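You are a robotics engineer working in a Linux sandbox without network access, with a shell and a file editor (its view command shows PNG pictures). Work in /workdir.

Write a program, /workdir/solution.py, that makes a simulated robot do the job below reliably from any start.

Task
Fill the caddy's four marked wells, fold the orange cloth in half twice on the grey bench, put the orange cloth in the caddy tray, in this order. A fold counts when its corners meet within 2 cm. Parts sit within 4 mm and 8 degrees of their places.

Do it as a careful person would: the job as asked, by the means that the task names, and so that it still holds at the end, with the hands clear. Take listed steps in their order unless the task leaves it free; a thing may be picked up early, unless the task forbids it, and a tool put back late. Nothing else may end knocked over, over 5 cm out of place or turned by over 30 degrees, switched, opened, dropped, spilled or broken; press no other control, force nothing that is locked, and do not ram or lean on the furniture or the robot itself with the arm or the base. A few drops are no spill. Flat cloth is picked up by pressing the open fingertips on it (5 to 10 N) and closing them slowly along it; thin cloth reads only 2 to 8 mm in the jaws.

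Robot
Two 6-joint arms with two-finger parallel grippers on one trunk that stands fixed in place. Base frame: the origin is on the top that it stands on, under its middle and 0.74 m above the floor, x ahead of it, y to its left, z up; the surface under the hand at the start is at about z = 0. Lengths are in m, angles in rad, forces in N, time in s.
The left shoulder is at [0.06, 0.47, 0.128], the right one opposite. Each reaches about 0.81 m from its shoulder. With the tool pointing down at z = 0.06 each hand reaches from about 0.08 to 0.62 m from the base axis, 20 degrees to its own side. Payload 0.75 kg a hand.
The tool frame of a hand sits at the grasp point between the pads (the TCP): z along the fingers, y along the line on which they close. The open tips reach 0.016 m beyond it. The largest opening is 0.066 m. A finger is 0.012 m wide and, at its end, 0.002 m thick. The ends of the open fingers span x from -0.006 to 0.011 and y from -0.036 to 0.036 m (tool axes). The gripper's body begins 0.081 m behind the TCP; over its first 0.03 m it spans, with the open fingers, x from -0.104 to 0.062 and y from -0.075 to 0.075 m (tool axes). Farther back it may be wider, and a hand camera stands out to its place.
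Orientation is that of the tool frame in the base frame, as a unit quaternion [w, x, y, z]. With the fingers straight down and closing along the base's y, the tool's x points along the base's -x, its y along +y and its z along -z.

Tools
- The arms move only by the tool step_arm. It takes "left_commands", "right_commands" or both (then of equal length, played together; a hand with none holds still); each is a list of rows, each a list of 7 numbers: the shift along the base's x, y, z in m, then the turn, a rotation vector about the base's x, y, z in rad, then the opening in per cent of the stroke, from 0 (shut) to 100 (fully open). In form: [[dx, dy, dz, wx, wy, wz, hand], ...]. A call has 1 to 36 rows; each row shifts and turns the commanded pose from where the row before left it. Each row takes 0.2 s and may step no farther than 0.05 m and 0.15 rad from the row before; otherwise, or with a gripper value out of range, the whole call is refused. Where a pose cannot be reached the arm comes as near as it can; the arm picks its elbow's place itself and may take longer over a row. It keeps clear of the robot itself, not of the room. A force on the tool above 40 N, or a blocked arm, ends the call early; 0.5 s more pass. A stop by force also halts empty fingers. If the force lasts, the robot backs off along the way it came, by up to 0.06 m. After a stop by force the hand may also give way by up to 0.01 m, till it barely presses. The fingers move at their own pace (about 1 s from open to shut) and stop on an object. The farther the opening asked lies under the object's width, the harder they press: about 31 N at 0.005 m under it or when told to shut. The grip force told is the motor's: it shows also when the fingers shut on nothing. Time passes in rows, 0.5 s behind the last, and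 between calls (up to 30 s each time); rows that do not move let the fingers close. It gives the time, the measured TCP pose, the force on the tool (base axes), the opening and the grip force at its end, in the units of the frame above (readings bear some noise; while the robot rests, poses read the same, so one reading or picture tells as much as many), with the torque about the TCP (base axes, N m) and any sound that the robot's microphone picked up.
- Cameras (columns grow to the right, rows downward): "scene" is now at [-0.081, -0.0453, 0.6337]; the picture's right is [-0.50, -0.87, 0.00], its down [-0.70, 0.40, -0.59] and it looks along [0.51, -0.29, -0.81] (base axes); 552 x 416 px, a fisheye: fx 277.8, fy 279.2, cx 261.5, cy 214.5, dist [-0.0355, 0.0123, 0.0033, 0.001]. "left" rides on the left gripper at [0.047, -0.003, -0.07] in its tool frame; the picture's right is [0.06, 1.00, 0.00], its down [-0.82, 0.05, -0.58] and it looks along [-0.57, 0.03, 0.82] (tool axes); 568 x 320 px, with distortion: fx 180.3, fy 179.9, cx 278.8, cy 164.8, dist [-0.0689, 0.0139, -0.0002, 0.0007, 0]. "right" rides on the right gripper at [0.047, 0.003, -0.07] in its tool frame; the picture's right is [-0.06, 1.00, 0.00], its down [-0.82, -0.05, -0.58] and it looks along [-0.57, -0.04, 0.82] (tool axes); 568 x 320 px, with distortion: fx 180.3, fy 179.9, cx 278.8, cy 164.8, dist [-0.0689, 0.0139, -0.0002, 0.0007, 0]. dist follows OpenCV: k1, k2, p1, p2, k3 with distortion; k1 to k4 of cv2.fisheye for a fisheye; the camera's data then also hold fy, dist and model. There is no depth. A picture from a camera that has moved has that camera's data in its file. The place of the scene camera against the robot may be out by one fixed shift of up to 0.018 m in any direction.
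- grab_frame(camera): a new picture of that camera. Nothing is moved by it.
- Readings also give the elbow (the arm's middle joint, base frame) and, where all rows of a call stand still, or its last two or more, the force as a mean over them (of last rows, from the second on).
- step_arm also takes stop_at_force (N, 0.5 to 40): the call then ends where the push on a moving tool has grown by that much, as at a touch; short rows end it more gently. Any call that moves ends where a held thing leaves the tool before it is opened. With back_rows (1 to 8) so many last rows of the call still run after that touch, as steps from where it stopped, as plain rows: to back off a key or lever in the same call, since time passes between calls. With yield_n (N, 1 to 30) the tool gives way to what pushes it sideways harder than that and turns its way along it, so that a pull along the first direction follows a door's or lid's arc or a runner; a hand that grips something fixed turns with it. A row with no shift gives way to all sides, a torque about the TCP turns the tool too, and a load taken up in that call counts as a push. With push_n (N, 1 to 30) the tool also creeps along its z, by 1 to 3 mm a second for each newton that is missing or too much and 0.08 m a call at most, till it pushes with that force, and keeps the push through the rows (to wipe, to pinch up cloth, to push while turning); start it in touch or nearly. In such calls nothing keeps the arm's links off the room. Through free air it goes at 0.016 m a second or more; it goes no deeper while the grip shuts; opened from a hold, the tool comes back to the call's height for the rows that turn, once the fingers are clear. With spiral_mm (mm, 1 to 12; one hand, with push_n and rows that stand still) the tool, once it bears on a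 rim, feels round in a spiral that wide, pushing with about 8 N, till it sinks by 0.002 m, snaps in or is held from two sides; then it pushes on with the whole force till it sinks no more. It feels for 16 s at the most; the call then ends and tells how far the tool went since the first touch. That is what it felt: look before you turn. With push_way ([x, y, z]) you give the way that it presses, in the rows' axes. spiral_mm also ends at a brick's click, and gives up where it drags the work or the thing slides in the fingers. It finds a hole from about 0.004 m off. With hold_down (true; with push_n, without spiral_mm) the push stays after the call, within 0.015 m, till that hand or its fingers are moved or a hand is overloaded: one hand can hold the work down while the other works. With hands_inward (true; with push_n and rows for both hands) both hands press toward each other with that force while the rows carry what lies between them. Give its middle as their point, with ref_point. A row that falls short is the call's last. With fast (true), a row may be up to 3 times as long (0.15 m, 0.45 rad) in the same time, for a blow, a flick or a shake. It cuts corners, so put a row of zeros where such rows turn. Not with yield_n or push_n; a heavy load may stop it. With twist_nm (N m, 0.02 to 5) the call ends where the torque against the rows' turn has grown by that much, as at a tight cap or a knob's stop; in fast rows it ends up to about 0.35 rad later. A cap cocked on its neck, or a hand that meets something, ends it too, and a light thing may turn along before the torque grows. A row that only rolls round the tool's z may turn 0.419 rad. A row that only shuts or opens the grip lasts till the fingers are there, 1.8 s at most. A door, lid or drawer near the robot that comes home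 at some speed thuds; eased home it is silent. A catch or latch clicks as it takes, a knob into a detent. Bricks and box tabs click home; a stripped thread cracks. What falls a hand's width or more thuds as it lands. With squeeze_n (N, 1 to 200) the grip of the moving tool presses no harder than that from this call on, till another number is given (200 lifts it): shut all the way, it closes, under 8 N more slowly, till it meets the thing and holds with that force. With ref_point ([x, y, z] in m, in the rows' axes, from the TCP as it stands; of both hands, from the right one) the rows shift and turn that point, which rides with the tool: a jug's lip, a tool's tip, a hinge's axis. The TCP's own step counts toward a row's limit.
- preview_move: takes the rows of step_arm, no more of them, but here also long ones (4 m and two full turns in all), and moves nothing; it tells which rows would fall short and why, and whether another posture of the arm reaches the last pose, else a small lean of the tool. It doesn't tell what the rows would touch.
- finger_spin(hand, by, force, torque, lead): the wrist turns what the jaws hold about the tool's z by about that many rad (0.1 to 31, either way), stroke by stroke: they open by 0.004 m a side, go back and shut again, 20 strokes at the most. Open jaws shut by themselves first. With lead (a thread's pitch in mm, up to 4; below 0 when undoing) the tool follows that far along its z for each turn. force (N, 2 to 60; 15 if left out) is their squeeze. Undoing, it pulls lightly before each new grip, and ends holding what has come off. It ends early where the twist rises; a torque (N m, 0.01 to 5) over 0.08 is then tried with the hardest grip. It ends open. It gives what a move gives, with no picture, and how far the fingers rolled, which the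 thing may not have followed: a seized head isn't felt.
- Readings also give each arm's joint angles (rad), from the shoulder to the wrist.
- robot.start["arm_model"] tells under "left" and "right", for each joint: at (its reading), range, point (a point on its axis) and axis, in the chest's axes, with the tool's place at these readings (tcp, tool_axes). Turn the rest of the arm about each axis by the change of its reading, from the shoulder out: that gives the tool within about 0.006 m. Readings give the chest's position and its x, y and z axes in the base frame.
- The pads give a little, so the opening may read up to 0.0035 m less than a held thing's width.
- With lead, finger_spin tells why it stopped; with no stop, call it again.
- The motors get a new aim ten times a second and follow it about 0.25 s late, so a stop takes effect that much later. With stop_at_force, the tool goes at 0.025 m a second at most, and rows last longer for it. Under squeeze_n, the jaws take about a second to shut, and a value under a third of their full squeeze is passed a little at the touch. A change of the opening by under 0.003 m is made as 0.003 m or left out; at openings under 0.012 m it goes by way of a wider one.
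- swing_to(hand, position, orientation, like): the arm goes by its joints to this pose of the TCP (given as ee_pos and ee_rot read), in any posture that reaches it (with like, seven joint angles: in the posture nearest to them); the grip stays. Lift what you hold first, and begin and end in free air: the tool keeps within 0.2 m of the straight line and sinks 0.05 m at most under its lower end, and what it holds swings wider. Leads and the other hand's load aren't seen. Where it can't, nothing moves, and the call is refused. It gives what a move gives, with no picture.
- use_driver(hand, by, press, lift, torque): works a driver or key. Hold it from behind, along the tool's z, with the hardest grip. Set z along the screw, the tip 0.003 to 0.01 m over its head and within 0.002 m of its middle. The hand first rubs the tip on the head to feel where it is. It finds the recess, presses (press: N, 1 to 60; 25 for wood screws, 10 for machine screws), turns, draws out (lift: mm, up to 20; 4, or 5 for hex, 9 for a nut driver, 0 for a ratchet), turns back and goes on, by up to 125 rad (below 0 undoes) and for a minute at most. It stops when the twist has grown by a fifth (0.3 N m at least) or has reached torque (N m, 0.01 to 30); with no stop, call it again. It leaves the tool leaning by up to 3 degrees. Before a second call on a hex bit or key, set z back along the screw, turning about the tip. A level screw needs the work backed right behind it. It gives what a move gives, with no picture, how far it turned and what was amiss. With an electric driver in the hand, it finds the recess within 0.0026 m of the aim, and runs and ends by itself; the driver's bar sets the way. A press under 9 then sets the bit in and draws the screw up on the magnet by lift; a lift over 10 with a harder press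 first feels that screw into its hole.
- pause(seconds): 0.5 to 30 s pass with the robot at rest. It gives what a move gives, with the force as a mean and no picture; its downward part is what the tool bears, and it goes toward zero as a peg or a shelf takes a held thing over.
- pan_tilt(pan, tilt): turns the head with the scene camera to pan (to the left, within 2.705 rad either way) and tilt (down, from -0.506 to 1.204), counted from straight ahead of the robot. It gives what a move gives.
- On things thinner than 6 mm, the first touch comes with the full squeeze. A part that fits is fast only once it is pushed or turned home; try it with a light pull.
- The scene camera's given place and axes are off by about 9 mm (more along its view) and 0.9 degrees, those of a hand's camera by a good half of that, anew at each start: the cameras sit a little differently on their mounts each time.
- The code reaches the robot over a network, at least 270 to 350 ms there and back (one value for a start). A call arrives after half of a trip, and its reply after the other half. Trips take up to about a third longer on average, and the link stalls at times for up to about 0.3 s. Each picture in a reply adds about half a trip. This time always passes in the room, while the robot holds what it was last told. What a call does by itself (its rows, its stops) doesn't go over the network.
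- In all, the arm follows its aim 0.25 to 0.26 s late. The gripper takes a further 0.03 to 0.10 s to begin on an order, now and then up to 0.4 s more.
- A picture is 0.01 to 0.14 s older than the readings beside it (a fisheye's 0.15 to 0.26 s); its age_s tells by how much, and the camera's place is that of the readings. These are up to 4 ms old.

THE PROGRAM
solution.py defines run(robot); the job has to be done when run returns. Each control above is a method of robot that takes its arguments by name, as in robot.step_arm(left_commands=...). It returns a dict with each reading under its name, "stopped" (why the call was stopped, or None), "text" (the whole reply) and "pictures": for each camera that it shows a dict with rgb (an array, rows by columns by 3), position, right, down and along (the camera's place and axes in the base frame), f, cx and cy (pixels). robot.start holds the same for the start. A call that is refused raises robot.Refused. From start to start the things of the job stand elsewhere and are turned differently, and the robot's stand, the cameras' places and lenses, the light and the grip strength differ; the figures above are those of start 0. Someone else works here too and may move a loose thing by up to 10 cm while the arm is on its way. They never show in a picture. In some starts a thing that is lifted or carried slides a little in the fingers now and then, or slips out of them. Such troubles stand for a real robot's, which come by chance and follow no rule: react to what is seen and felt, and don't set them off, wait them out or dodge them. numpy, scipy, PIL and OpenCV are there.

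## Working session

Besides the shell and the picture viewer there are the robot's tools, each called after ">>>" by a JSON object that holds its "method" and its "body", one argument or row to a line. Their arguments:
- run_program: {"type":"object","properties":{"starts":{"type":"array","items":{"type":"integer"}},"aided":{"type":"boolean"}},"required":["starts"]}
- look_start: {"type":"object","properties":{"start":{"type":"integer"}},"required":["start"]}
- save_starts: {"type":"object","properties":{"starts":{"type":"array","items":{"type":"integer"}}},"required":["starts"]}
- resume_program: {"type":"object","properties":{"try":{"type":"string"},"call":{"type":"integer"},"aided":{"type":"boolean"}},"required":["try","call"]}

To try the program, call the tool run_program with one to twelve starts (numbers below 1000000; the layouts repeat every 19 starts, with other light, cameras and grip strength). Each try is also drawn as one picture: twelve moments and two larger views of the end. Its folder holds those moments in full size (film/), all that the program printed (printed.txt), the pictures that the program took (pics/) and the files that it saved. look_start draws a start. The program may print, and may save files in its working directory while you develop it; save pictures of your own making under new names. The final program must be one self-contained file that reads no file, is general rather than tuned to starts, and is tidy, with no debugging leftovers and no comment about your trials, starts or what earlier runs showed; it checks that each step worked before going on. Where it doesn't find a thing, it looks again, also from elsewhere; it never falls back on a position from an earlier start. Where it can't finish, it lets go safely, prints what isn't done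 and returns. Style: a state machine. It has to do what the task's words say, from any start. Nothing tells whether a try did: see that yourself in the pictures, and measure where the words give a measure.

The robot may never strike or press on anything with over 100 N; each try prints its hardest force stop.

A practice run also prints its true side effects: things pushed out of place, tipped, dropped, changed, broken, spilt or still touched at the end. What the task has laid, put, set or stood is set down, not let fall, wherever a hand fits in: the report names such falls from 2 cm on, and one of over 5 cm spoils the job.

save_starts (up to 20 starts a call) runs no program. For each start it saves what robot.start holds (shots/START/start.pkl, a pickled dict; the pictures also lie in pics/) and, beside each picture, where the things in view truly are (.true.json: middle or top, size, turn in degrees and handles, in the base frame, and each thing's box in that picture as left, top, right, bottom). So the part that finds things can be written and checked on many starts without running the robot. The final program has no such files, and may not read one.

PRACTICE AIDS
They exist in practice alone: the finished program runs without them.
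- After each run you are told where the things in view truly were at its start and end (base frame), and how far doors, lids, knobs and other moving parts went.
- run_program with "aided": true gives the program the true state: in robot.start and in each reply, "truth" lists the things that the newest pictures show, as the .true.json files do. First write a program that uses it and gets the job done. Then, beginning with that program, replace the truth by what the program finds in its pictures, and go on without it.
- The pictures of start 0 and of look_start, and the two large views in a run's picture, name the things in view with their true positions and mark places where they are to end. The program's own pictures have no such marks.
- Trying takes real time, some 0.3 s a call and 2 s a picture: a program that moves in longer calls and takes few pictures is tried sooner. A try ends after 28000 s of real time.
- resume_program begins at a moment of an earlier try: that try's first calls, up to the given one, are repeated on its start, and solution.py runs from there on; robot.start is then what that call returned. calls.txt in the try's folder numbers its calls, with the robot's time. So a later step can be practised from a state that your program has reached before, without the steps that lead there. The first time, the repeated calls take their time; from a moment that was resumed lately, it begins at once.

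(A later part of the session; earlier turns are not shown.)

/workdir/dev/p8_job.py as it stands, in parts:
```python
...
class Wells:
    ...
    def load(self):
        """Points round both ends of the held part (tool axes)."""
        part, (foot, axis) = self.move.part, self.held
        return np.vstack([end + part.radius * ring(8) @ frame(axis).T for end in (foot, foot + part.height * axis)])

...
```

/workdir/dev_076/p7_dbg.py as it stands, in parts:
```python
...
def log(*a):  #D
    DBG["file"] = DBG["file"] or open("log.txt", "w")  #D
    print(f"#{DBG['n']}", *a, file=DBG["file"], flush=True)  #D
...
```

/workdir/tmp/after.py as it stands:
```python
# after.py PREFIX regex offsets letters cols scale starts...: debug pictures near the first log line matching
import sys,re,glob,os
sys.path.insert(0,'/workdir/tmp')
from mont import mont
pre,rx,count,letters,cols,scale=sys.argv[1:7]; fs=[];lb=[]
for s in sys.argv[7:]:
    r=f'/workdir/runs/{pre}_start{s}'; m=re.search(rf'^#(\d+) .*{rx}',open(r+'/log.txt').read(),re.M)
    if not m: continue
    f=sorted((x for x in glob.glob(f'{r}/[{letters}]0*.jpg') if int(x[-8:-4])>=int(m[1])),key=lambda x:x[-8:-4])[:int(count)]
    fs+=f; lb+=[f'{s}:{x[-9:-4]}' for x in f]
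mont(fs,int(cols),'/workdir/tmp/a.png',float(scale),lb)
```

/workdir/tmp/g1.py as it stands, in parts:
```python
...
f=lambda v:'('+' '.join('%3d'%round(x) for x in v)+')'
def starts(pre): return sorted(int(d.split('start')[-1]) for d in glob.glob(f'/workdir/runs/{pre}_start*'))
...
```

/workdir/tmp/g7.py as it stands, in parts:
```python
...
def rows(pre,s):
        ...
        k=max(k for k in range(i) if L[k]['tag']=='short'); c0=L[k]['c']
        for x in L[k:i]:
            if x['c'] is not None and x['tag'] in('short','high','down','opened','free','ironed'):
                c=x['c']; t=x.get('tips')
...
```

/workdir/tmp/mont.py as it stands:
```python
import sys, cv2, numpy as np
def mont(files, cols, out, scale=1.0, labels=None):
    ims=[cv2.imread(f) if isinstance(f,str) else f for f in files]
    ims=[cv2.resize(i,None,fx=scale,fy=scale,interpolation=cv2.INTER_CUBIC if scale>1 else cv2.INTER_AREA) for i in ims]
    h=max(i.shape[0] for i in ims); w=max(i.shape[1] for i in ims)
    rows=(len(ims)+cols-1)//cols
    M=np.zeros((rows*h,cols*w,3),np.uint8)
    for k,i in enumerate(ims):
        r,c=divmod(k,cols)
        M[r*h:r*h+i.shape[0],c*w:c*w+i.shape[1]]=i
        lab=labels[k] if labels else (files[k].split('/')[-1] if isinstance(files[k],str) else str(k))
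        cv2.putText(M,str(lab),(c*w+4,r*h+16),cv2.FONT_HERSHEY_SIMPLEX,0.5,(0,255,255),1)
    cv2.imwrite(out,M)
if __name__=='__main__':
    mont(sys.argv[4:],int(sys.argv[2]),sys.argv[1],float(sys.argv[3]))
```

```bash
cd /workdir; grep -n "def lower_edge" -A32 dev_076/p9_fold.py | grep -v "#D"; grep -n "def close_fold" -A28 dev_076/p9_fold.py | grep -v "#D"; grep -n "^RETURN\|^TRAIL\|^LOW\|^UNROLL\|^HIGH" dev_076/p9_fold.py; cd tmp; sed -i "s/in('short','high','down','opened','free','ironed')/in('short','high','down','opened','free','ironed','low','FOLD1','FOLD1p')/; s/for x in L\[k:i\]:/for x in L[k:i+2]:/" g7.py; python g7.py 076 | grep -v LOWER | cut -c1-150
```

```text
207:    def lower_edge(self, stations):
208-        """Takes the held edge through these stations and exactly to the last."""
209-        self.carry_edge(stations, 0.01, trust=1.0)
210-        goals = {hand: tcp + axes @ TIP for hand, (tcp, axes) in self.arms.aim.items()}
211-        self.arms.settle(goals, TIP, np.array([0.002, 0.002, 0.003]))
213-
214-    def let_go(self, outs):
215-        """Opens each pinch toward the cloth's edge, which unrolls from the fingers, and lifts the hands."""
216-        self.way_back = None
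217-        self.arms.work_jaws({hand: np.linspace(0.01, JAWS, 6) for hand in outs},
218-                            {hand: np.tile(JAWS / 12 * out, (6, 1)) for hand, out in outs.items()})
220-        self.arms.shift({hand: 0.06 * UP for hand in outs}, 0.03)
221-
222-    # ------------------------------------------------------------ deciding what the cloth needs
223-
224-    def survey_cloth(self):
225-        self.tries["cloth"] += 1
226-        self.see_cloth()
228-        while self.creases and not self.outline.is_folded(len(self.creases)):
230-            self.creases.pop()
231-        if self.tries["cloth"] > CLOTH_TRIES or self.tries["setback"] >= SETBACKS:
232-            return None
233-        return (self.judge_open, self.judge_strip, self.judge_square)[len(self.creases)]
234-
235-    def judge_open(self):
236-        """A cloth that shows a whole side is taken up by it. Any other is dragged, or lifted by a part of a side."""
237-        dragged = len(self.drags) >= (1 if self.tries["lift"] else 3)
238-        for edge in self.outline.hems() + (self.outline.stretches()[:3] if dragged else []):
239-            self.plans = pinch_pair(edge, self.obstacles())
358:    def close_fold(self):
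359-        """Lowers the held corners onto the others, looking at these once more from close by, and lets go."""
360-        track, self.hold = self.hold, self.aim_fold(LEAD)
361-        self.lower_edge([(SHORT + 0.004, HIGH)])
362-        if self.see_targets(self.targets, 0.025) < 2:
363-            self.hold = track
364-            return self.lay_again
365-        origin, along, _ = self.hold = self.aim_fold(LEAD)
366-        self.lower_edge([(SHORT, HIGH), (SHORT, LOW)])
367-        self.let_go({hand: -along for hand in HANDS})
368-        self.creases.append(along)
370-        self.iron(origin + SHORT * along, -along)
372-        return self.survey_cloth
373-
374-    def lift_strip(self):
375-        """Takes the strip up by both corners of its far end, with both layers."""
376-        end = self.lead.edge
377-        along, poses = -end.out, abreast(end.middle, -end.out, END_SPAN)
378-        self.plans = {hand: Pinch(0.0, corner, poses[hand][1]) for hand, corner in zip(HANDS, (end.left, end.right))}
379-        plans, left, right = self.pinch_edge(2)
380-        self.hold, self.way_back = Hold((left + right) / 2, along, np.linalg.norm(left - right)), self.lay_strip
381-        self.carry_edge([(0.035, 0.045)], 0.02)
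383-        self.check_hold(HANDS)
384-        self.check_bare(plans["left"].corner)
385-        return self.fold_strip
386-
8:TRAIL = ((-0.175, 0.27), (-0.115, 0.24), (-0.025, 0.215), (0.075, 0.125), (0.115, 0.11))
9:RETURN = ((0.075, 0.125), (0.03, 0.095), (0.005, 0.05))
20:HIGH = 0.04                                 # they take aim at a height where they do not drag the lower half along
22:UNROLL = 0.037                              # the strip's end is let go that far short of its other end
-- 1 sense 1 PINCH 237 [20, 4] ['0.64', '0.85'] yaw -2
  190 short  up-lo ( 72  14  63) ( 44  29  55) lo moved (  0   0   0) (  0   0   0) 
  196 down   up-lo ( 31   4  53) ( 26  19  47) lo moved (  0  -1   0) (  0  -1   0) tip-lo ( 31  -7  28)( 28  17  36)
  202 down   up-lo ( 24   4  27) ( 25  15  20) lo moved (  1   0  -3) (  1  -2   0) tip-lo ( 24 -10   3)( 26  13   9)
  203 opened up-lo (-27  -5  -3) ( 25   4  12) lo moved (  3  -2  -5) (-28  -8  -5) 
  204 FOLD1  up-lo (-27  -5  -3) ( 22   3   6) lo moved (  3  -2  -5) (-27  -7  -1) 
-- 2 sense 1 PINCH 238 [15, 4] ['0.9', '0.84'] yaw 2
  252 short  up-lo ( 72  10  46) ( 61  12  41) lo moved (  0   0   0) (  0   0   0) 
  258 down   up-lo ( 30  12  37) ( 28  10  33) lo moved ( -1   0   0) (  0   0   0) tip-lo ( 33 -10  29)( 28  10  35)
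  262 down   up-lo ( 26  10  13) ( 29   9  10) lo moved ( -1   2  -1) ( -1   0  -1) tip-lo ( 29 -13   5)( 29   9  12)
  263 opened up-lo (  9   6   1) ( -1  21  -4) lo moved ( -2   4  -8) ( -2   0   0) 
  264 FOLD1  up-lo ( 10   5   2) ( -1  21  -4) lo moved ( -2   4  -8) ( -2   0   0) 
-- 5 sense -1 PINCH 214 [19, 24] ['0.93', '0.61'] yaw 4
  243 short  up-lo ( 70  24  43) ( 57  56  91) lo moved (  0   0   0) (  0   0   0) 
  249 down   up-lo ( 26  -7  30) ( 41  27  59) lo moved (  1  -2  -1) ( -3  -4   0) tip-lo ( 32 -24  28)( 38  24  35)
  255 down   up-lo ( 13  -6  -1) ( 36  24  34) lo moved ( 15  -4   3) ( -7  -7   0) tip-lo ( 18 -23  -3)( 34  21  10)
  256 opened up-lo (-21 -26 -14) ( 15 -20  11) lo moved ( 17 -22   3) (-20 -25   0) 
  257 FOLD1  up-lo (-21 -26 -14) ( 14 -18  15) lo moved ( 17 -22   3) (-19 -24   0) 
-- 7 sense 1 PINCH 204 [21, 22] ['0.96', '0.59'] yaw -4
  245 short  up-lo ( 51 -19  50) ( 70  -4  54) lo moved (  0   0   0) (  0   0   0) 
  251 down   up-lo ( 32 -10  42) ( 35   0  43) lo moved (-11   7   0) ( -6   8   0) tip-lo ( 42 -26  34)( 37  22  40)
  255 down   up-lo ( 28  -6  16) ( 34   1  16) lo moved (-21  13   0) (-14  14   0) tip-lo ( 39 -22   8)( 37  23  14)
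  256 opened up-lo ( 14   6  -2) (  6   7  10) lo moved (-17  18   0) (-21  23   0) 
  257 FOLD1  up-lo ( 15   3   1) (  7   7   9) lo moved (-17  18   0) (-22  23   0) 
-- 9 sense -1 PINCH 213 [19, 19] ['0.89', '0.7'] yaw 4
  226 short  up-lo ( 65  -2  56) ( 81  -1  63) lo moved (  0   0   0) (  0   0   0) 
  232 down   up-lo ( 25  -6  41) ( 23  -7  46) lo moved (  0   0   0) ( -2  -1   0) tip-lo ( 27 -26  37)( 28  16  39)
  238 down   up-lo ( 23  -5  14) ( 20 -10  22) lo moved (  0   0   2) ( -3  -1   0) tip-lo ( 26 -25  10)( 26  15  14)
  239 opened up-lo ( -6  -8  -1) ( 10  -5   3) lo moved (  0   0   2) ( -3   0   0) 
  240 FOLD1  up-lo ( -6  -8  -1) ( 10  -5   3) lo moved (  0   0   2) ( -3   0   0) 
-- 11 sense 1 PINCH 236 [20, 14] ['0.91', '0.87'] yaw -6
  306 short  up-lo ( 68  -4  46) ( 62   5  33) lo moved (  0   0   0) (  0   0   0) 
  310 down   up-lo ( 28   0  40) ( 21  17  35) lo moved ( -5   1   0) (  1   1   0) tip-lo ( 29 -13  28)( 24  18  35)
  314 down   up-lo ( 29   1  14) ( 24  20   9) lo moved (-11   2  -1) (  0   1   0) tip-lo ( 31 -12   2)( 27  20   9)
  315 opened up-lo ( 10   4   3) (  8  15  -2) lo moved ( -8   4  -2) (-37  -3  -2) 
  316 FOLD1  up-lo (  9   4   2) (  9  15  -2) lo moved ( -8   4  -2) (-39  -4  -1) 
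-- 12 sense 1 PINCH 221 [22, 25] ['0.94', '0.4'] yaw 0
  357 short  up-lo ( 65  -8  54) ( 67   6  70) lo moved (  0   0   0) (  0   0   0) 
  360 down   up-lo ( 37   0  45) ( 21  21  52) lo moved (  0   1   0) (  0   0   1) tip-lo ( 40  -7  38)( 25  39  29)
  366 down   up-lo ( 32   3  20) ( 18  24  34) lo moved (  0  -2   0) (  6  -6   1) tip-lo ( 33  -6  13)( 21  42  10)
  367 opened up-lo (  5  -1   7) ( -7  19   9) lo moved (  0  -2   0) (  2  -5  -4) 
  368 FOLD1  up-lo (  5  -1   7) ( -8  19   9) lo moved (  0  -2   0) (  3  -5  -4) 
-- 16 sense 1 PINCH 218 [20, 21] ['0.7', '0.87'] yaw -4
  324 short  up-lo ( 64 -10  54) ( 64   5  55) lo moved (  0   0   0) (  0   0   0) 
  330 down   up-lo ( 45   0  43) ( 32  12  57) lo moved (-19  10   0) ( -9  11  -1) tip-lo ( 48 -23  28)( 30  18  44)
  334 down   up-lo ( 28   5  15) ( 22  16  24) lo moved (-23  14   2) (-12  15   3) tip-lo ( 32 -17   1)( 22  23  11)
  335 opened up-lo ( -6 -13   6) ( 66  -1   1) lo moved (-26   6  -5) (-44   7  -1) 
  336 FOLD1  up-lo ( -6 -13   6) ( 45  -7   3) lo moved (-26   6  -5) (-45   7  -1) 
-- 17 sense 1 PINCH 226 [20, 22] ['0.85', '0.85'] yaw 14
  248 short  up-lo ( 75 -18  39) ( 49  -7  60) lo moved (  0   0   0) (  0   0   0) 
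  254 down   up-lo ( 39 -11  33) ( 22   4  42) lo moved (-20   8  -1) (  5   4   0) tip-lo ( 40 -24  34)( 27  13  38)
  260 down   up-lo ( 25  -6   4) ( 21   8  15) lo moved (-29  12   0) (  7   7   0) tip-lo ( 29 -19   5)( 24  18  11)
  261 opened up-lo ( 12  -2   2) (-10  14   3) lo moved (-30  13  -2) (  6   3   0) 
  262 FOLD1  up-lo ( 12  -2   2) (-10  14   3) lo moved (-30  13  -2) (  6   3   0) 
-- 18 sense 1 PINCH 207 [20, 21] ['0.84', '0.6'] yaw 1
  334 short  up-lo ( 74  21  49) ( 66  20  62) lo moved (  0   0   0) (  0   0   0) 
  340 down   up-lo ( 33  18  42) ( 33  13  56) lo moved ( -1  -2   0) ( -5  -1  -1) tip-lo ( 35  -8  40)( 34  24  37)
  344 down   up-lo ( 30  19  17) ( 23  15  27) lo moved ( -4  -3   0) ( -2  -4   4) tip-lo ( 33  -8  15)( 24  27   8)
  345 opened up-lo (  1  14   3) (-13  18   8) lo moved ( -7   1   0) ( -9  -1   3) 
  346 FOLD1  up-lo (  1  14   3) (-13  18   9) lo moved ( -6   1   0) ( -9  -2   2) 
```

```bash
cd /workdir/tmp; cat > g9.py <<'EOF'
import sys,pickle,numpy as np
from g1 import starts,f
from g7 import rows
def data(pre,s):
    fh=open(f'/workdir/runs/{pre}_start{s}/data.pkl','rb'); D={}
    try:
        while 1: d=pickle.load(fh); D[d['n']]=d
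    except EOFError: return D
if __name__=='__main__':
    D=data('080',0)
    for n in (201,207,213,225):
        print(n,[t for t in D[n]['r'].get('truth',[]) if t['name']=='orange cloth'])
EOF
python g9.py
```

```text
201 [{'name': 'orange cloth', 'centre': [0.365, 0.032, 0.014], 'corners': [[0.284, 0.156, 0.001], [0.299, -0.114, 0.005], [0.421, -0.106, 0.001], [0.419, 0.171, 0.001]], 'top_z': 0.071, 'own_corners': [[0.358, 0.178, 0.052], [0.362, -0.095, 0.065], [0.299, -0.114, 0.005], [0.284, 0.156, 0.001]], 'lies_open': 0.49}]
207 [{'name': 'orange cloth', 'centre': [0.35, 0.029, 0.011], 'corners': [[0.284, 0.156, 0.001], [0.299, -0.114, 0.005], [0.422, -0.106, 0.002], [0.405, 0.17, 0.002]], 'top_z': 0.062, 'own_corners': [[0.31, 0.169, 0.044], [0.341, -0.105, 0.056], [0.299, -0.114, 0.005], [0.284, 0.156, 0.001]], 'lies_open': 0.46}]
213 [{'name': 'orange cloth', 'centre': [0.352, 0.027, 0.003], 'corners': [[0.285, 0.157, 0.003], [0.301, -0.107, 0.009], [0.419, -0.111, 0.001], [0.41, 0.168, 0.002]], 'top_z': 0.021, 'own_corners': [[0.305, 0.166, 0.013], [0.337, -0.107, 0.017], [0.301, -0.107, 0.009], [0.285, 0.157, 0.003]], 'lies_open': 0.46}]
225 [{'name': 'orange cloth', 'centre': [0.354, 0.021, 0.003], 'corners': [[0.283, 0.149, 0.001], [0.305, -0.122, 0.003], [0.428, -0.114, 0.002], [0.405, 0.163, 0.002]], 'top_z': 0.027, 'own_corners': [[0.291, 0.146, 0.027], [0.365, -0.107, 0.005], [0.305, -0.122, 0.003], [0.283, 0.149, 0.001]], 'lies_open': 0.46}]
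```

```bash
cd /workdir/tmp; cat > g10.py <<'EOF'
import sys,pickle,numpy as np
from g1 import starts,f
from g7 import rows
from g9 import data
for pre in sys.argv[1:]:
  for s in starts(pre):
    L=rows(pre,s); D=None
    for i in [i for i,x in enumerate(L) if x['tag']=='FOLD1']:
        D=D or data(pre,s)
        j=max(k for k in range(i) if L[k]['tag']=='hang'); c=L[j]['c']; o=np.argsort(-c[:,2]); up=sorted(o[:2],key=lambda k:-c[k,1]); c=L[i]['c']; lo=sorted(o[2:],key=lambda k:-c[k,1])
        left=(c[lo[0]]-c[lo[1]])*[1,1,0]; left/=np.linalg.norm(left); sg=-np.sign(c[lo,0].mean()-365); along=np.cross(left,[0,0,1])*sg
        k=max(k for k in range(i) if L[k]['tag']=='short'); out=[]
        xs=[x for x in L[k:i+3] if x['c'] is not None and x['tag'] in('short','high','down','FOLD1','FOLD1p')]
        for x in xs:
            t=[t for t in D[x['n']]['r'].get('truth',[]) if t['name']=='orange cloth']
            if not t: continue
            t=t[0]; q=np.array(t['corners'])*1000; c=x['c']; q=q[np.argsort(-(q@along))[:2]]; q=q[np.argsort(-q[:,1])]
            ln=[(q[m]-c[lo[m]])@along for m in (0,1)]; cen=(np.array(t['centre'])*1000-c[lo].mean(0))@along
            tp=x.get('tips'); 
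            out.append('%s %d,%d c%d z%d'%(x['tag'][:2],*ln,cen,1000*t['centre'][2])+(' t%d/%d'%((tp.mean(0)-c[lo].mean(0))@along,tp[:,2].mean()) if tp is not None else '')+(' u%d,%d'%tuple((c[up[m]]-c[lo[m]])@along for m in (0,1)) if x['tag'][0]=='F' else ''))
        print(pre,s,' | '.join(out))
EOF
python g10.py 076 080
```

```text
076 1 sh 129,121 c65 z15 | do 114,122 c54 z12 t29/40 | do 117,122 c54 z5 t25/13 | FO 120,124 c56 z3 u-26,21
076 2 sh 136,134 c76 z12 | do 128,123 c63 z11 t30/40 | do 127,124 c63 z5 t28/15 | FO 129,124 c61 z3 u10,-1
076 5 sh 143,132 c79 z19 | do 116,132 c64 z11 t35/37 | do 115,133 c60 z6 t25/11 | FO 112,135 c58 z4 u-21,14
076 7 sh 137,151 c80 z13 | do 135,135 c69 z10 t39/41 | do 135,136 c69 z4 t38/14 | FO 137,135 c70 z2 u14,6
076 9 sh 138,161 c85 z14 | do 119,135 c64 z11 t27/39 | do 120,136 c63 z5 t25/14 | FO 119,136 c61 z4 u-6,10
076 11 sh 137,131 c75 z11 | do 124,118 c59 z11 t26/40 | do 128,119 c62 z5 t29/14 | FO 132,128 c64 z4 u8,8
076 12 sh 130,143 c76 z14 | do 128,117 c62 z11 t32/39 | do 124,118 c61 z6 t26/17 | FO 125,121 c61 z4 u4,-7
076 16 sh 123,134 c72 z14 | do 119,118 c60 z13 t38/42 | do 113,106 c52 z7 t26/15 | FO 121,124 c62 z5 u-6,44
076 17 sh 147,126 c74 z14 | do 134,115 c62 z10 t33/40 | do 133,112 c58 z5 t26/12 | FO 135,114 c57 z4 u11,-9
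076 18 sh 135,128 c75 z13 | do 124,122 c63 z12 t34/40 | do 127,120 c61 z6 t28/15 | FO 129,122 c60 z4 u1,-12
080 0 sh 135,122 c74 z14 | hi 121,123 c58 z11 t37/40 | do 125,117 c58 z3 t31/2 | FO 122,123 c60 z3 u7,61
080 2 sh 148,143 c83 z13 | hi 135,115 c66 z13 t37/41 | do 133,107 c59 z5 t26/4 | FO 135,121 c64 z5 u30,2
080 3 sh 152,151 c89 z14 | hi 136,123 c65 z10 t32/39 | do 129,124 c63 z4 t25/7 | hi 134,129 c68 z9 t42/37 | do 131,130 c66 z4 t32/8 | hi 137,123 c67 z9 t37/39 | do 132,124 c64 z4 t24/6 | FO 136,124 c63 z3 u5,-14
080 4 sh 144,130 c76 z18 | hi 121,127 c63 z13 t41/41 | hi 121,130 c63 z13 t41/41 | hi 118,123 c59 z12 t38/38 | do 119,120 c55 z6 t29/8 | FO 121,122 c52 z5 u3,-2
080 6 sh 127,120 c69 z10 | hi 127,111 c64 z10 t48/42 | hi 130,116 c64 z10 t46/43 | hi 133,121 c67 z10 t46/39 | do 126,126 c64 z5 t36/2 | hi 135,127 c68 z11 t45/39 | do 130,127 c64 z4 t35/2 | hi 135,128 c68 z10 t43/38 | do 135,129 c68 z4 t41/2 | FO 135,135 c66 z3 u8,26
080 7 sh 149,151 c86 z12 | hi 135,135 c70 z9 t43/39 | do 133,136 c69 z3 t33/3 | FO 136,138 c68 z3 u31,13
080 8 sh 134,122 c73 z13 | hi 121,130 c66 z12 t45/41 | hi 120,132 c63 z11 t41/39 | do 122,123 c59 z4 t33/4 | FO 121,129 c64 z4 u-12,65
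080 9 sh 138,152 c86 z15 | hi 120,138 c64 z9 t30/39 | do 117,138 c64 z4 t29/5 | FO 120,138 c64 z4 u11,11
080 10 sh 120,142 c73 z15 | hi 121,115 c60 z10 t36/37 | hi 121,117 c61 z11 t37/38 | hi 122,116 c58 z11 t35/41 | do 123,119 c56 z3 t28/7 | FO 119,120 c57 z4 u1,22
080 13 sh 130,137 c72 z14 | hi 136,124 c64 z10 t44/40 | do 135,133 c65 z3 t33/5 | hi 122,120 c60 z10 t33/39 | do 126,121 c58 z3 t19/4 | FO 125,121 c57 z3 u-7,-13
080 14 sh 143,115 c73 z16 | hi 136,124 c66 z11 t40/40 | do 137,121 c67 z4 t33/3 | FO 137,130 c65 z3 u3,-2
080 15 sh 129,99 c63 z17 | hi 113,115 c54 z11 t39/40 | hi 113,115 c55 z11 t39/39 | hi 113,115 c55 z11 t39/39 | do 110,103 c47 z4 t29/2 | FO 116,115 c53 z4 u47,-5
```

```bash
cd /workdir/tmp; cat > g11.py <<'EOF'
import sys,pickle,numpy as np
from g1 import starts,f
from g7 import rows
from g9 import data
for pre in sys.argv[1:]:
  for s in starts(pre):
    L=rows(pre,s); D=None
    for i in [i for i,x in enumerate(L) if x['tag']=='FOLD2']:
        D=D or data(pre,s)
        js=[k for k in range(i) if L[k]['tag']=='hang']
        k=max(k for k in range(i) if L[k]['tag']=='before'); c=L[k]['c']; o=np.argsort(c[:,0]); held,lo=o[:2],o[2:]
        if js: z=L[js[-1]]['c'][:,2]; held=sorted(held,key=lambda n:z[n]); lo=sorted(lo,key=lambda n:z[n])
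        out=[]; v=[x['l'].split()[-1] for x in L[k:i] if x['tag']=='VARIANT']
        for x in [x for x in L[k:i+1] if x['c'] is not None and x['tag'] in('over','high','down','free','FOLD2')]:
            t=[t for t in D[x['n']]['r'].get('truth',[]) if t['name']=='orange cloth']
            if not t: continue
            t=t[0]; q=np.array(t['corners'])*1000; c=x['c']; q=q[np.argsort(q[:,0])[:2]]; q=q[np.argsort(-q[:,1])]; e=c[lo,0].mean()
            tp=x.get('tips'); 
            out.append('%s %d,%d c%d z%d'%(x['tag'][:2],e-q[0,0],e-q[1,0],e-1000*t['centre'][0],1000*t['centre'][2])+(' t%d/%d'%(e-tp[0,0],tp[0,2]) if tp is not None else '')+(' u%d,%d'%tuple(e-c[held,0]) if x['tag'] in('free','FOLD2') else ''))
        print(pre,s,v,' | '.join(out))
EOF
python g11.py 076 080; cd ..; for s in 10 7 2; do grep -B6 "SETBACK stopped" runs/080_start$s/log.txt | cut -c1-220; done
```

```text
076 1 [] ov 128,111 c63 z13 | do 125,111 c60 z12 t40/37 | do 124,112 c59 z9 t39/23 | FO 126,104 c52 z6 u-4,-6
076 2 [] ov 125,123 c63 z14 | do 117,108 c56 z12 t38/36 | do 128,115 c62 z14 t41/41 | do 123,105 c56 z9 t34/19 | FO 130,100 c52 z6 u1,4
076 5 [] ov 117,112 c55 z14 | do 116,114 c58 z11 t43/39 | do 116,124 c62 z8 t39/22 | FO 117,116 c49 z5 u-15,-28
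076 7 [] ov 132,118 c61 z13 | do 135,118 c61 z11 t42/38 | do 136,118 c61 z8 t39/22 | FO 138,123 c60 z5 u7,-4
076 9 [] ov 119,122 c57 z13 | do 123,116 c57 z12 t29/38 | do 123,118 c57 z8 t27/20 | FO 122,113 c49 z5 u-5,-22
076 11 [] ov 125,122 c58 z11 | do 135,120 c61 z9 t30/39 | do 135,121 c62 z7 t30/21 | FO 138,119 c57 z5 u2,-5
076 16 [] ov 137,118 c64 z12 | do 127,105 c54 z11 t20/38 | do 125,111 c58 z7 t21/20 | FO 125,91 c46 z7 u10,-18
076 17 [] ov 100,88 c34 z16 | do 113,84 c41 z13 t19/39 | do 108,87 c44 z13 t36/40 | do 106,82 c38 z9 t24/21 | FO 110,98 c40 z5 u-29,-21
076 18 [] ov 124,128 c66 z16 | do 124,119 c62 z15 t35/39 | do 124,115 c62 z11 t31/22 | FO 127,113 c60 z6 u21,8
080 0 ['0'] ov 117,118 c57 z14 | hi 119,115 c55 z12 t40/35 | do 113,121 c54 z7 t32/6 | fr 122,131 c57 z7 u17,-22 | FO 122,132 c56 z6 u-18,-23
080 2 ['1'] ov 139,128 c73 z15 | hi 139,129 c74 z13 t56/38 | do 138,128 c72 z9 t49/16 | fr 140,124 c70 z8 u47,24 | FO 139,127 c69 z7 u22,25
080 3 ['1'] ov 109,117 c52 z12 | hi 130,107 c58 z10 t42/41 | do 130,94 c50 z6 t30/14 | fr 126,73 c38 z6 u28,-2 | FO 125,75 c40 z5 u64,15
080 4 ['1'] ov 121,136 c68 z15 | hi 121,133 c69 z13 t41/39 | do 120,132 c68 z9 t38/19 | fr 124,135 c68 z7 u31,-5 | FO 123,138 c68 z6 u11,-9
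080 6 ['1'] ov 128,110 c57 z12 | hi 132,110 c58 z12 t42/39 | do 128,113 c57 z7 t36/18 | fr 131,113 c54 z7 u15,-15 | FO 132,113 c54 z6 u0,-16
080 7 ['0'] ov 122,102 c46 z14 | hi 125,67 c42 z12 t37/39 | do 122,68 c39 z6 t28/6 | fr 120,52 c28 z6 u10,-11 | FO 117,45 c24 z5 u0,-12
080 8 ['1'] ov 120,111 c53 z16 | hi 128,109 c57 z12 t42/37 | do 128,109 c57 z11 t42/23 | fr 129,112 c56 z8 u28,-2 | FO 129,113 c55 z8 u12,-3
080 9 ['1'] ov 120,124 c59 z14 | hi 125,120 c60 z12 t38/39 | hi 129,118 c61 z12 t38/38 | do 128,118 c60 z10 t33/20 | fr 126,121 c58 z6 u12,-4 | FO 127,123 c58 z5 u-3,-5
080 13 ['0'] ov 123,121 c61 z12 | hi 124,114 c60 z11 t38/35 | do 124,112 c58 z7 t22/10 | fr 124,108 c53 z6 u8,-7 | FO 124,112 c55 z6 u1,-12
080 14 ['0'] ov 132,126 c62 z10 | hi 132,110 c55 z9 t31/35 | do 132,101 c52 z5 t16/12 | fr 136,109 c53 z5 u12,-5 | FO 138,117 c57 z4 u5,-4
080 15 ['0'] ov 123,132 c62 z18 | hi 120,132 c64 z15 t43/38 | hi 108,135 c63 z16 t38/40 | do 108,126 c58 z8 t30/3 | fr 111,128 c55 z8 u-4,-28 | FO 109,134 c57 z7 u-18,-24
#303    grip right 0.0027 33.2 [0.3574 0.1483 0.0306] [-6.4, -9.7, 6.8]
#303 T down 0.21 0.036 [366 200  16] [323 218  10] [332 210  27] [356 241   9] meet [20, 37, 40, 42, 43, 46]
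#303   tips [array([0.3399, 0.2015, 0.018 ]), array([0.3564, 0.157 , 0.0169])] [0.003, 0.0027]
#303 T pressed 0.21 0.036 [366 200  16] [323 218  10] [332 210  27] [356 241   9] meet [20, 37, 40, 42, 43, 46]
#303   tips [array([0.3399, 0.2015, 0.018 ]), array([0.3564, 0.157 , 0.0169])] [np.float64(0.132), np.float64(0.154)]
#304 STOP stopped in row 8 (right hand): the force on the tool passed its limit at 40 N (the readings are from after the stop); the commanded pose is now the measured one
#304 SETBACK stopped in row 8 (right hand): the force on the tool passed its limit at 40 N (the readings are from after the stop); the commanded pose is now the measured one
#400 == STATE take_square 721.3 spray bottle
#400   spine 3.6 45 6
#401    move right [ 0.4941 -0.0239  0.0934] lag [-0.1 -1.5  7. ] [-2.8 -1.4 -0.8] F [0.8, 0.1, 3.4] 0.0655 0.1
#402 TRUTH 0.28 [0.665 0.148 0.005 0.652 0.152 0.011 0.642 0.145 0.001 0.641 0.129 0.002]
#402 T before 0.28 0.024 [665 148   5] [652 152  11] [642 145   1] [641 129   2] meet [14, 15, 16, 23, 27, 30]
#403 STOP stopped in row 13 (right hand): the force on the tool passed its limit at 40 N (the readings are from after the stop); the commanded pose is now the measured one
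#403 SETBACK stopped in row 13 (right hand): the force on the tool passed its limit at 40 N (the readings are from after the stop); the commanded pose is now the measured one
#364 TRUTH 0.44 [ 0.443 -0.055  0.001  0.414 -0.069  0.019  0.406  0.194  0.019  0.42   0.204  0.005]
#364 LOWER 0 [(np.float64(0.59), array([0.4281, 0.1978, 0.    ]), (3, array([-8,  6,  5]))), (np.float64(0.6), array([ 0.4409, -0.0578,  0.    ]), (0, array([2, 3, 1])))]
#364 MISS [array([-8.5,  1.1,  0. ]), array([  1. , -11.9,   0. ])]
#365    move left [0.3927 0.176  0.0684] lag [-6.8 -0.1 -5.7] [-0.7 -0.2 -0.1] F [2.5, -27.8, -5.0] 0.0018 32.7
#365    move right [ 0.3933 -0.0378  0.0714] lag [-3.5 -2.5 -9.9] [ 1.  -0.2  0.7] F [0.8, 29.2, -4.2] 0.0022 33.5
#366 STOP stopped in row 3 (right hand): the arm was blocked; the commanded pose is now the measured one
#366 SETBACK stopped in row 3 (right hand): the arm was blocked; the commanded pose is now the measured one
```

```bash
cd /workdir; python tmp/after.py 080 "T FOLD2" 1 s 4 1.0 2 3 4 6 7 9 13 14; python - <<'EOF'
import cv2
im=cv2.imread('/workdir/tmp/a.png'); print(im.shape)
h,w=im.shape[0]//2,im.shape[1]//4
import numpy as np
rows=[np.hstack([cv2.resize(im[r*h+110:r*h+310,c*w+90:c*w+290],None,fx=2,fy=2,interpolation=cv2.INTER_CUBIC) for c in range(4)]) for r in range(2)]
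cv2.imwrite('/workdir/tmp/a.png',np.vstack(rows))
EOF
```

```text
(840, 1680, 3)
```

View /workdir/tmp/a.png

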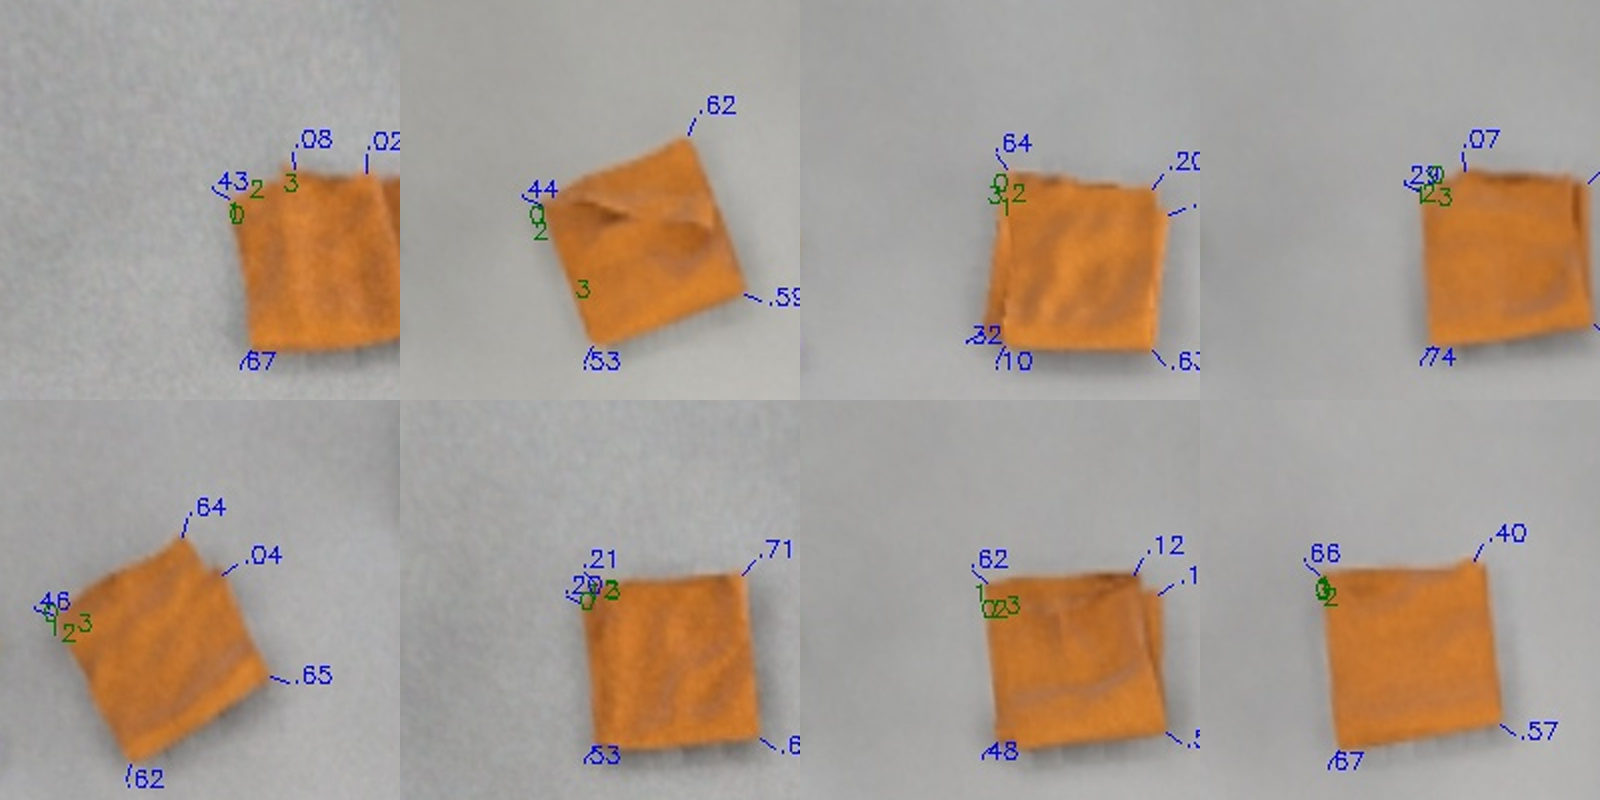

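```bash
cd /workdir/tmp; cat > g12.py <<'EOF'
import sys,re,pickle,numpy as np
from g1 import starts,f
from g7 import rows
from g9 import data
from scipy.spatial.transform import Rotation as Ro
def tips(r): return np.array([np.array(r[h+'_ee_pos'])+Ro.from_quat(np.roll(r[h+'_ee_rot'],-1)).as_matrix()@[0.0025,0,0.016] for h in('left','right')])*1000
for pre in sys.argv[1:]:
  for s in starts(pre):
    L=rows(pre,s); D=None; txt=open(f'/workdir/runs/{pre}_start{s}/log.txt').read()
    for i in [i for i,x in enumerate(L) if x['tag']=='over']:
        D=D or data(pre,s)
        k=max(k for k in range(i) if L[k]['tag']=='before'); c=L[k]['c']; o=np.argsort(c[:,0]); held,lo=o[:2],o[2:]
        m=[m for m in re.finditer(r'#(\d+) ENDCOST \S+ \[(.*?)\] \[(.*?)\]',txt) if int(m[1])<L[k]['n']][-1]; al=np.array(m[3].split(),float)
        out=['track %d'%round(np.degrees(np.arctan2(al[1],al[0])))]
        for x in [x for x in L[k:i+1] if x['c'] is not None]:
            c=x['c']; r=D[x['n']]['r']; t=[t for t in r.get('truth',[]) if t['name']=='orange cloth']
            n=x['n']
            while 'left_ee_pos' not in D[n]['r']: n-=1
            tp=tips(D[n]['r']); d=c[lo].mean(0)-c[held].mean(0); e=tp[0]-tp[1]; lf=np.cross([0,0,1],al)
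            if x['tag']=='before': c0=c
            out.append('%s dir %d edge %d far %s near %s tipL %s'%(x['tag'][:2],round(np.degrees(np.arctan2(d[1],d[0]))),round(np.degrees(np.arctan2(-e[0],e[1]))),f([(c[lo]-c0[lo]).mean(0)@v for v in(al,lf)]),f([(c[held]-c0[held]).mean(0)@v for v in(al,lf)]),f([(tp[0]-c[held].mean(0))@v for v in (al,lf)])) if x['tag']!='before' else 'dir %d'%round(np.degrees(np.arctan2(d[1],d[0]))))
        print(pre,s,' | '.join(re.sub(r' tipL.*','',o) if j<4 else re.sub(r' dir \S+','',o) for j,o in enumerate(out)))
EOF
python g12.py 080 076
```

```text
080 0 track 3 | dir 6 | pe dir 9 edge 0 far (  7  10) near ( 40  -5) | up dir 9 edge 3 far (  7  10) near ( 70   0) | ov edge 3 far (-128  22) near (117 -10) tipL (-15  19)
080 2 track 3 | dir 1 | pe dir -2 edge 13 far (  3  -7) near ( 44   3) | up dir -1 edge 5 far (  3  -7) near ( 67  -2) | ov edge 5 far (-128 -20) near (105  -8) tipL (-10 -26)
080 3 track 0 | dir 1 | pe dir 4 edge 1 far (  2   3) near ( 60  -5) | up dir 5 edge 0 far (  2   3) near ( 79  -7) | ov edge 1 far (-134  28) near (112  -9) tipL (  2 -17)
080 4 track -5 | dir -5 | pe dir -11 edge -2 far (  9 -16) near ( 47   7) | up dir -10 edge -4 far (  9 -16) near ( 66   3) | ov edge -4 far (-133   5) near (103   2) tipL (  1 -23)
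080 6 track 5 | dir 6 | pe dir 6 edge 3 far ( -2  -1) near ( 42   0) | up dir 7 edge 6 far ( -1  -1) near ( 60  -2) | ov edge 8 far (-117   1) near (109  -5) tipL ( -3  -4)
080 7 track 5 | dir 2 | pe dir -1 edge 1 far (-12 -10) near ( 40   0) | up dir -1 edge 6 far (-12 -10) near ( 59  -1) | ov edge 9 far (-146  36) near (102  -3) tipL ( -5 -18)
080 8 track 1 | dir 8 | pe dir 5 edge -4 far ( 14 -10) near ( 39   3) | up dir 7 edge 4 far ( 14 -10) near ( 58   0) | ov edge 3 far (-138  19) near (111  -2) tipL (-11  17)
080 9 track -1 | dir 0 | pe dir 2 edge -4 far (  7   2) near ( 41  -6) | up dir 3 edge 1 far (  7   2) near ( 57  -7) | ov edge 0 far (-136  25) near (101 -11) tipL (  0 -14)
080 10 track 0 | dir -4 | pe dir -4 edge -10 far (  9  -8) near ( 39 -10) | up dir -4 edge 2 far (  9  -8) near ( 49 -14) | ov edge 1 far (-135  30) near ( 85 -15) tipL (  4 -13)
080 13 track 2 | dir 3 | pe dir -2 edge 5 far ( -2 -22) near ( 49  -3) | up dir -2 edge 4 far ( -2 -22) near ( 71  -5) | ov edge 6 far (-128   4) near (115  -7) tipL ( -2 -15)
080 14 track 1 | dir 0 | pe dir 1 edge 1 far (  7  -4) near ( 43  -8) | up dir 1 edge 2 far (  7  -4) near ( 62 -10) | ov edge 2 far (-125  24) near (101  -8) tipL (  4 -18)
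080 15 track -2 | dir 4 | pe dir 2 edge 2 far (  5  -8) near ( 35   5) | up dir 3 edge 0 far (  5  -8) near ( 59   4) | ov edge -1 far (-116 -27) near (118   3) tipL ( -4  -4)
076 1 track 3 | dir 3 | pe dir -2 edge 2 far (  2 -25) near ( 48  -5) | up dir -1 edge 4 far (  2 -25) near ( 67 -11) | ov edge 4 far (-130   3) near (105 -14) tipL ( -9  -9)
076 2 track 1 | dir 3 | pe dir 0 edge 11 far (  9 -12) near ( 40  -1) | up dir 1 edge 3 far (  9 -12) near ( 66  -5) | ov edge 3 far (-133  -6) near ( 99 -11) tipL ( -4 -24)
076 5 track 1 | dir 2 | pe dir -2 edge 14 far (  5 -12) near ( 48   3) | up dir -1 edge 5 far (  5 -11) near ( 73  -2) | ov edge 1 far (-144 -14) near (105  -2) tipL ( -6 -23)
076 7 track 5 | dir 4 | pe dir 0 edge 3 far ( -7 -14) near ( 38  -1) | up dir 1 edge 7 far ( -7 -14) near ( 61  -6) | ov edge 6 far (-131   3) near (104  -7) tipL ( -5 -17)
076 9 track -2 | dir -1 | pe dir 1 edge -2 far (  8   2) near ( 39  -9) | up dir 2 edge 1 far (  8   2) near ( 57 -11) | ov edge 1 far (-133  24) near (108 -14) tipL ( -2 -25)
076 11 track 1 | dir 1 | pe dir 3 edge -1 far ( -3  -9) near ( 40 -16) | up dir 4 edge 1 far ( -3  -9) near ( 60 -18) | ov edge 2 far (-140  29) near (105 -18) tipL ( -3  -9)
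076 12 track 4 | dir 4 | pe dir 0 edge 11 far (  2 -15) near ( 31  -1) | up dir 2 edge 5 far (  2 -15) near ( 56  -7) | ov edge 6 far (-140  12) near ( 98 -13) tipL ( -8 -18)
076 16 track 5 | dir 6 | pe dir 6 edge -3 far ( 13  -3) near ( 54  -4) | up dir 7 edge 6 far ( 13  -3) near ( 63  -9) | ov edge 8 far (-121  14) near (100  -8) tipL (  6  -5)
076 17 track 4 | dir 5 | pe dir 3 edge -13 far ( -3 -10) near ( 46  -2) | up dir 4 edge 3 far ( -3 -10) near ( 50  -3) | ov edge 4 far (-153  23) near ( 96  -2) tipL (  8 -15)
076 18 track -1 | dir -2 | pe dir -1 edge 1 far (  4  -2) near ( 38  -6) | up dir 0 edge -1 far (  4  -2) near ( 59  -6) | ov edge -1 far (-118  -4) near (106  -8) tipL (  2 -32)
```

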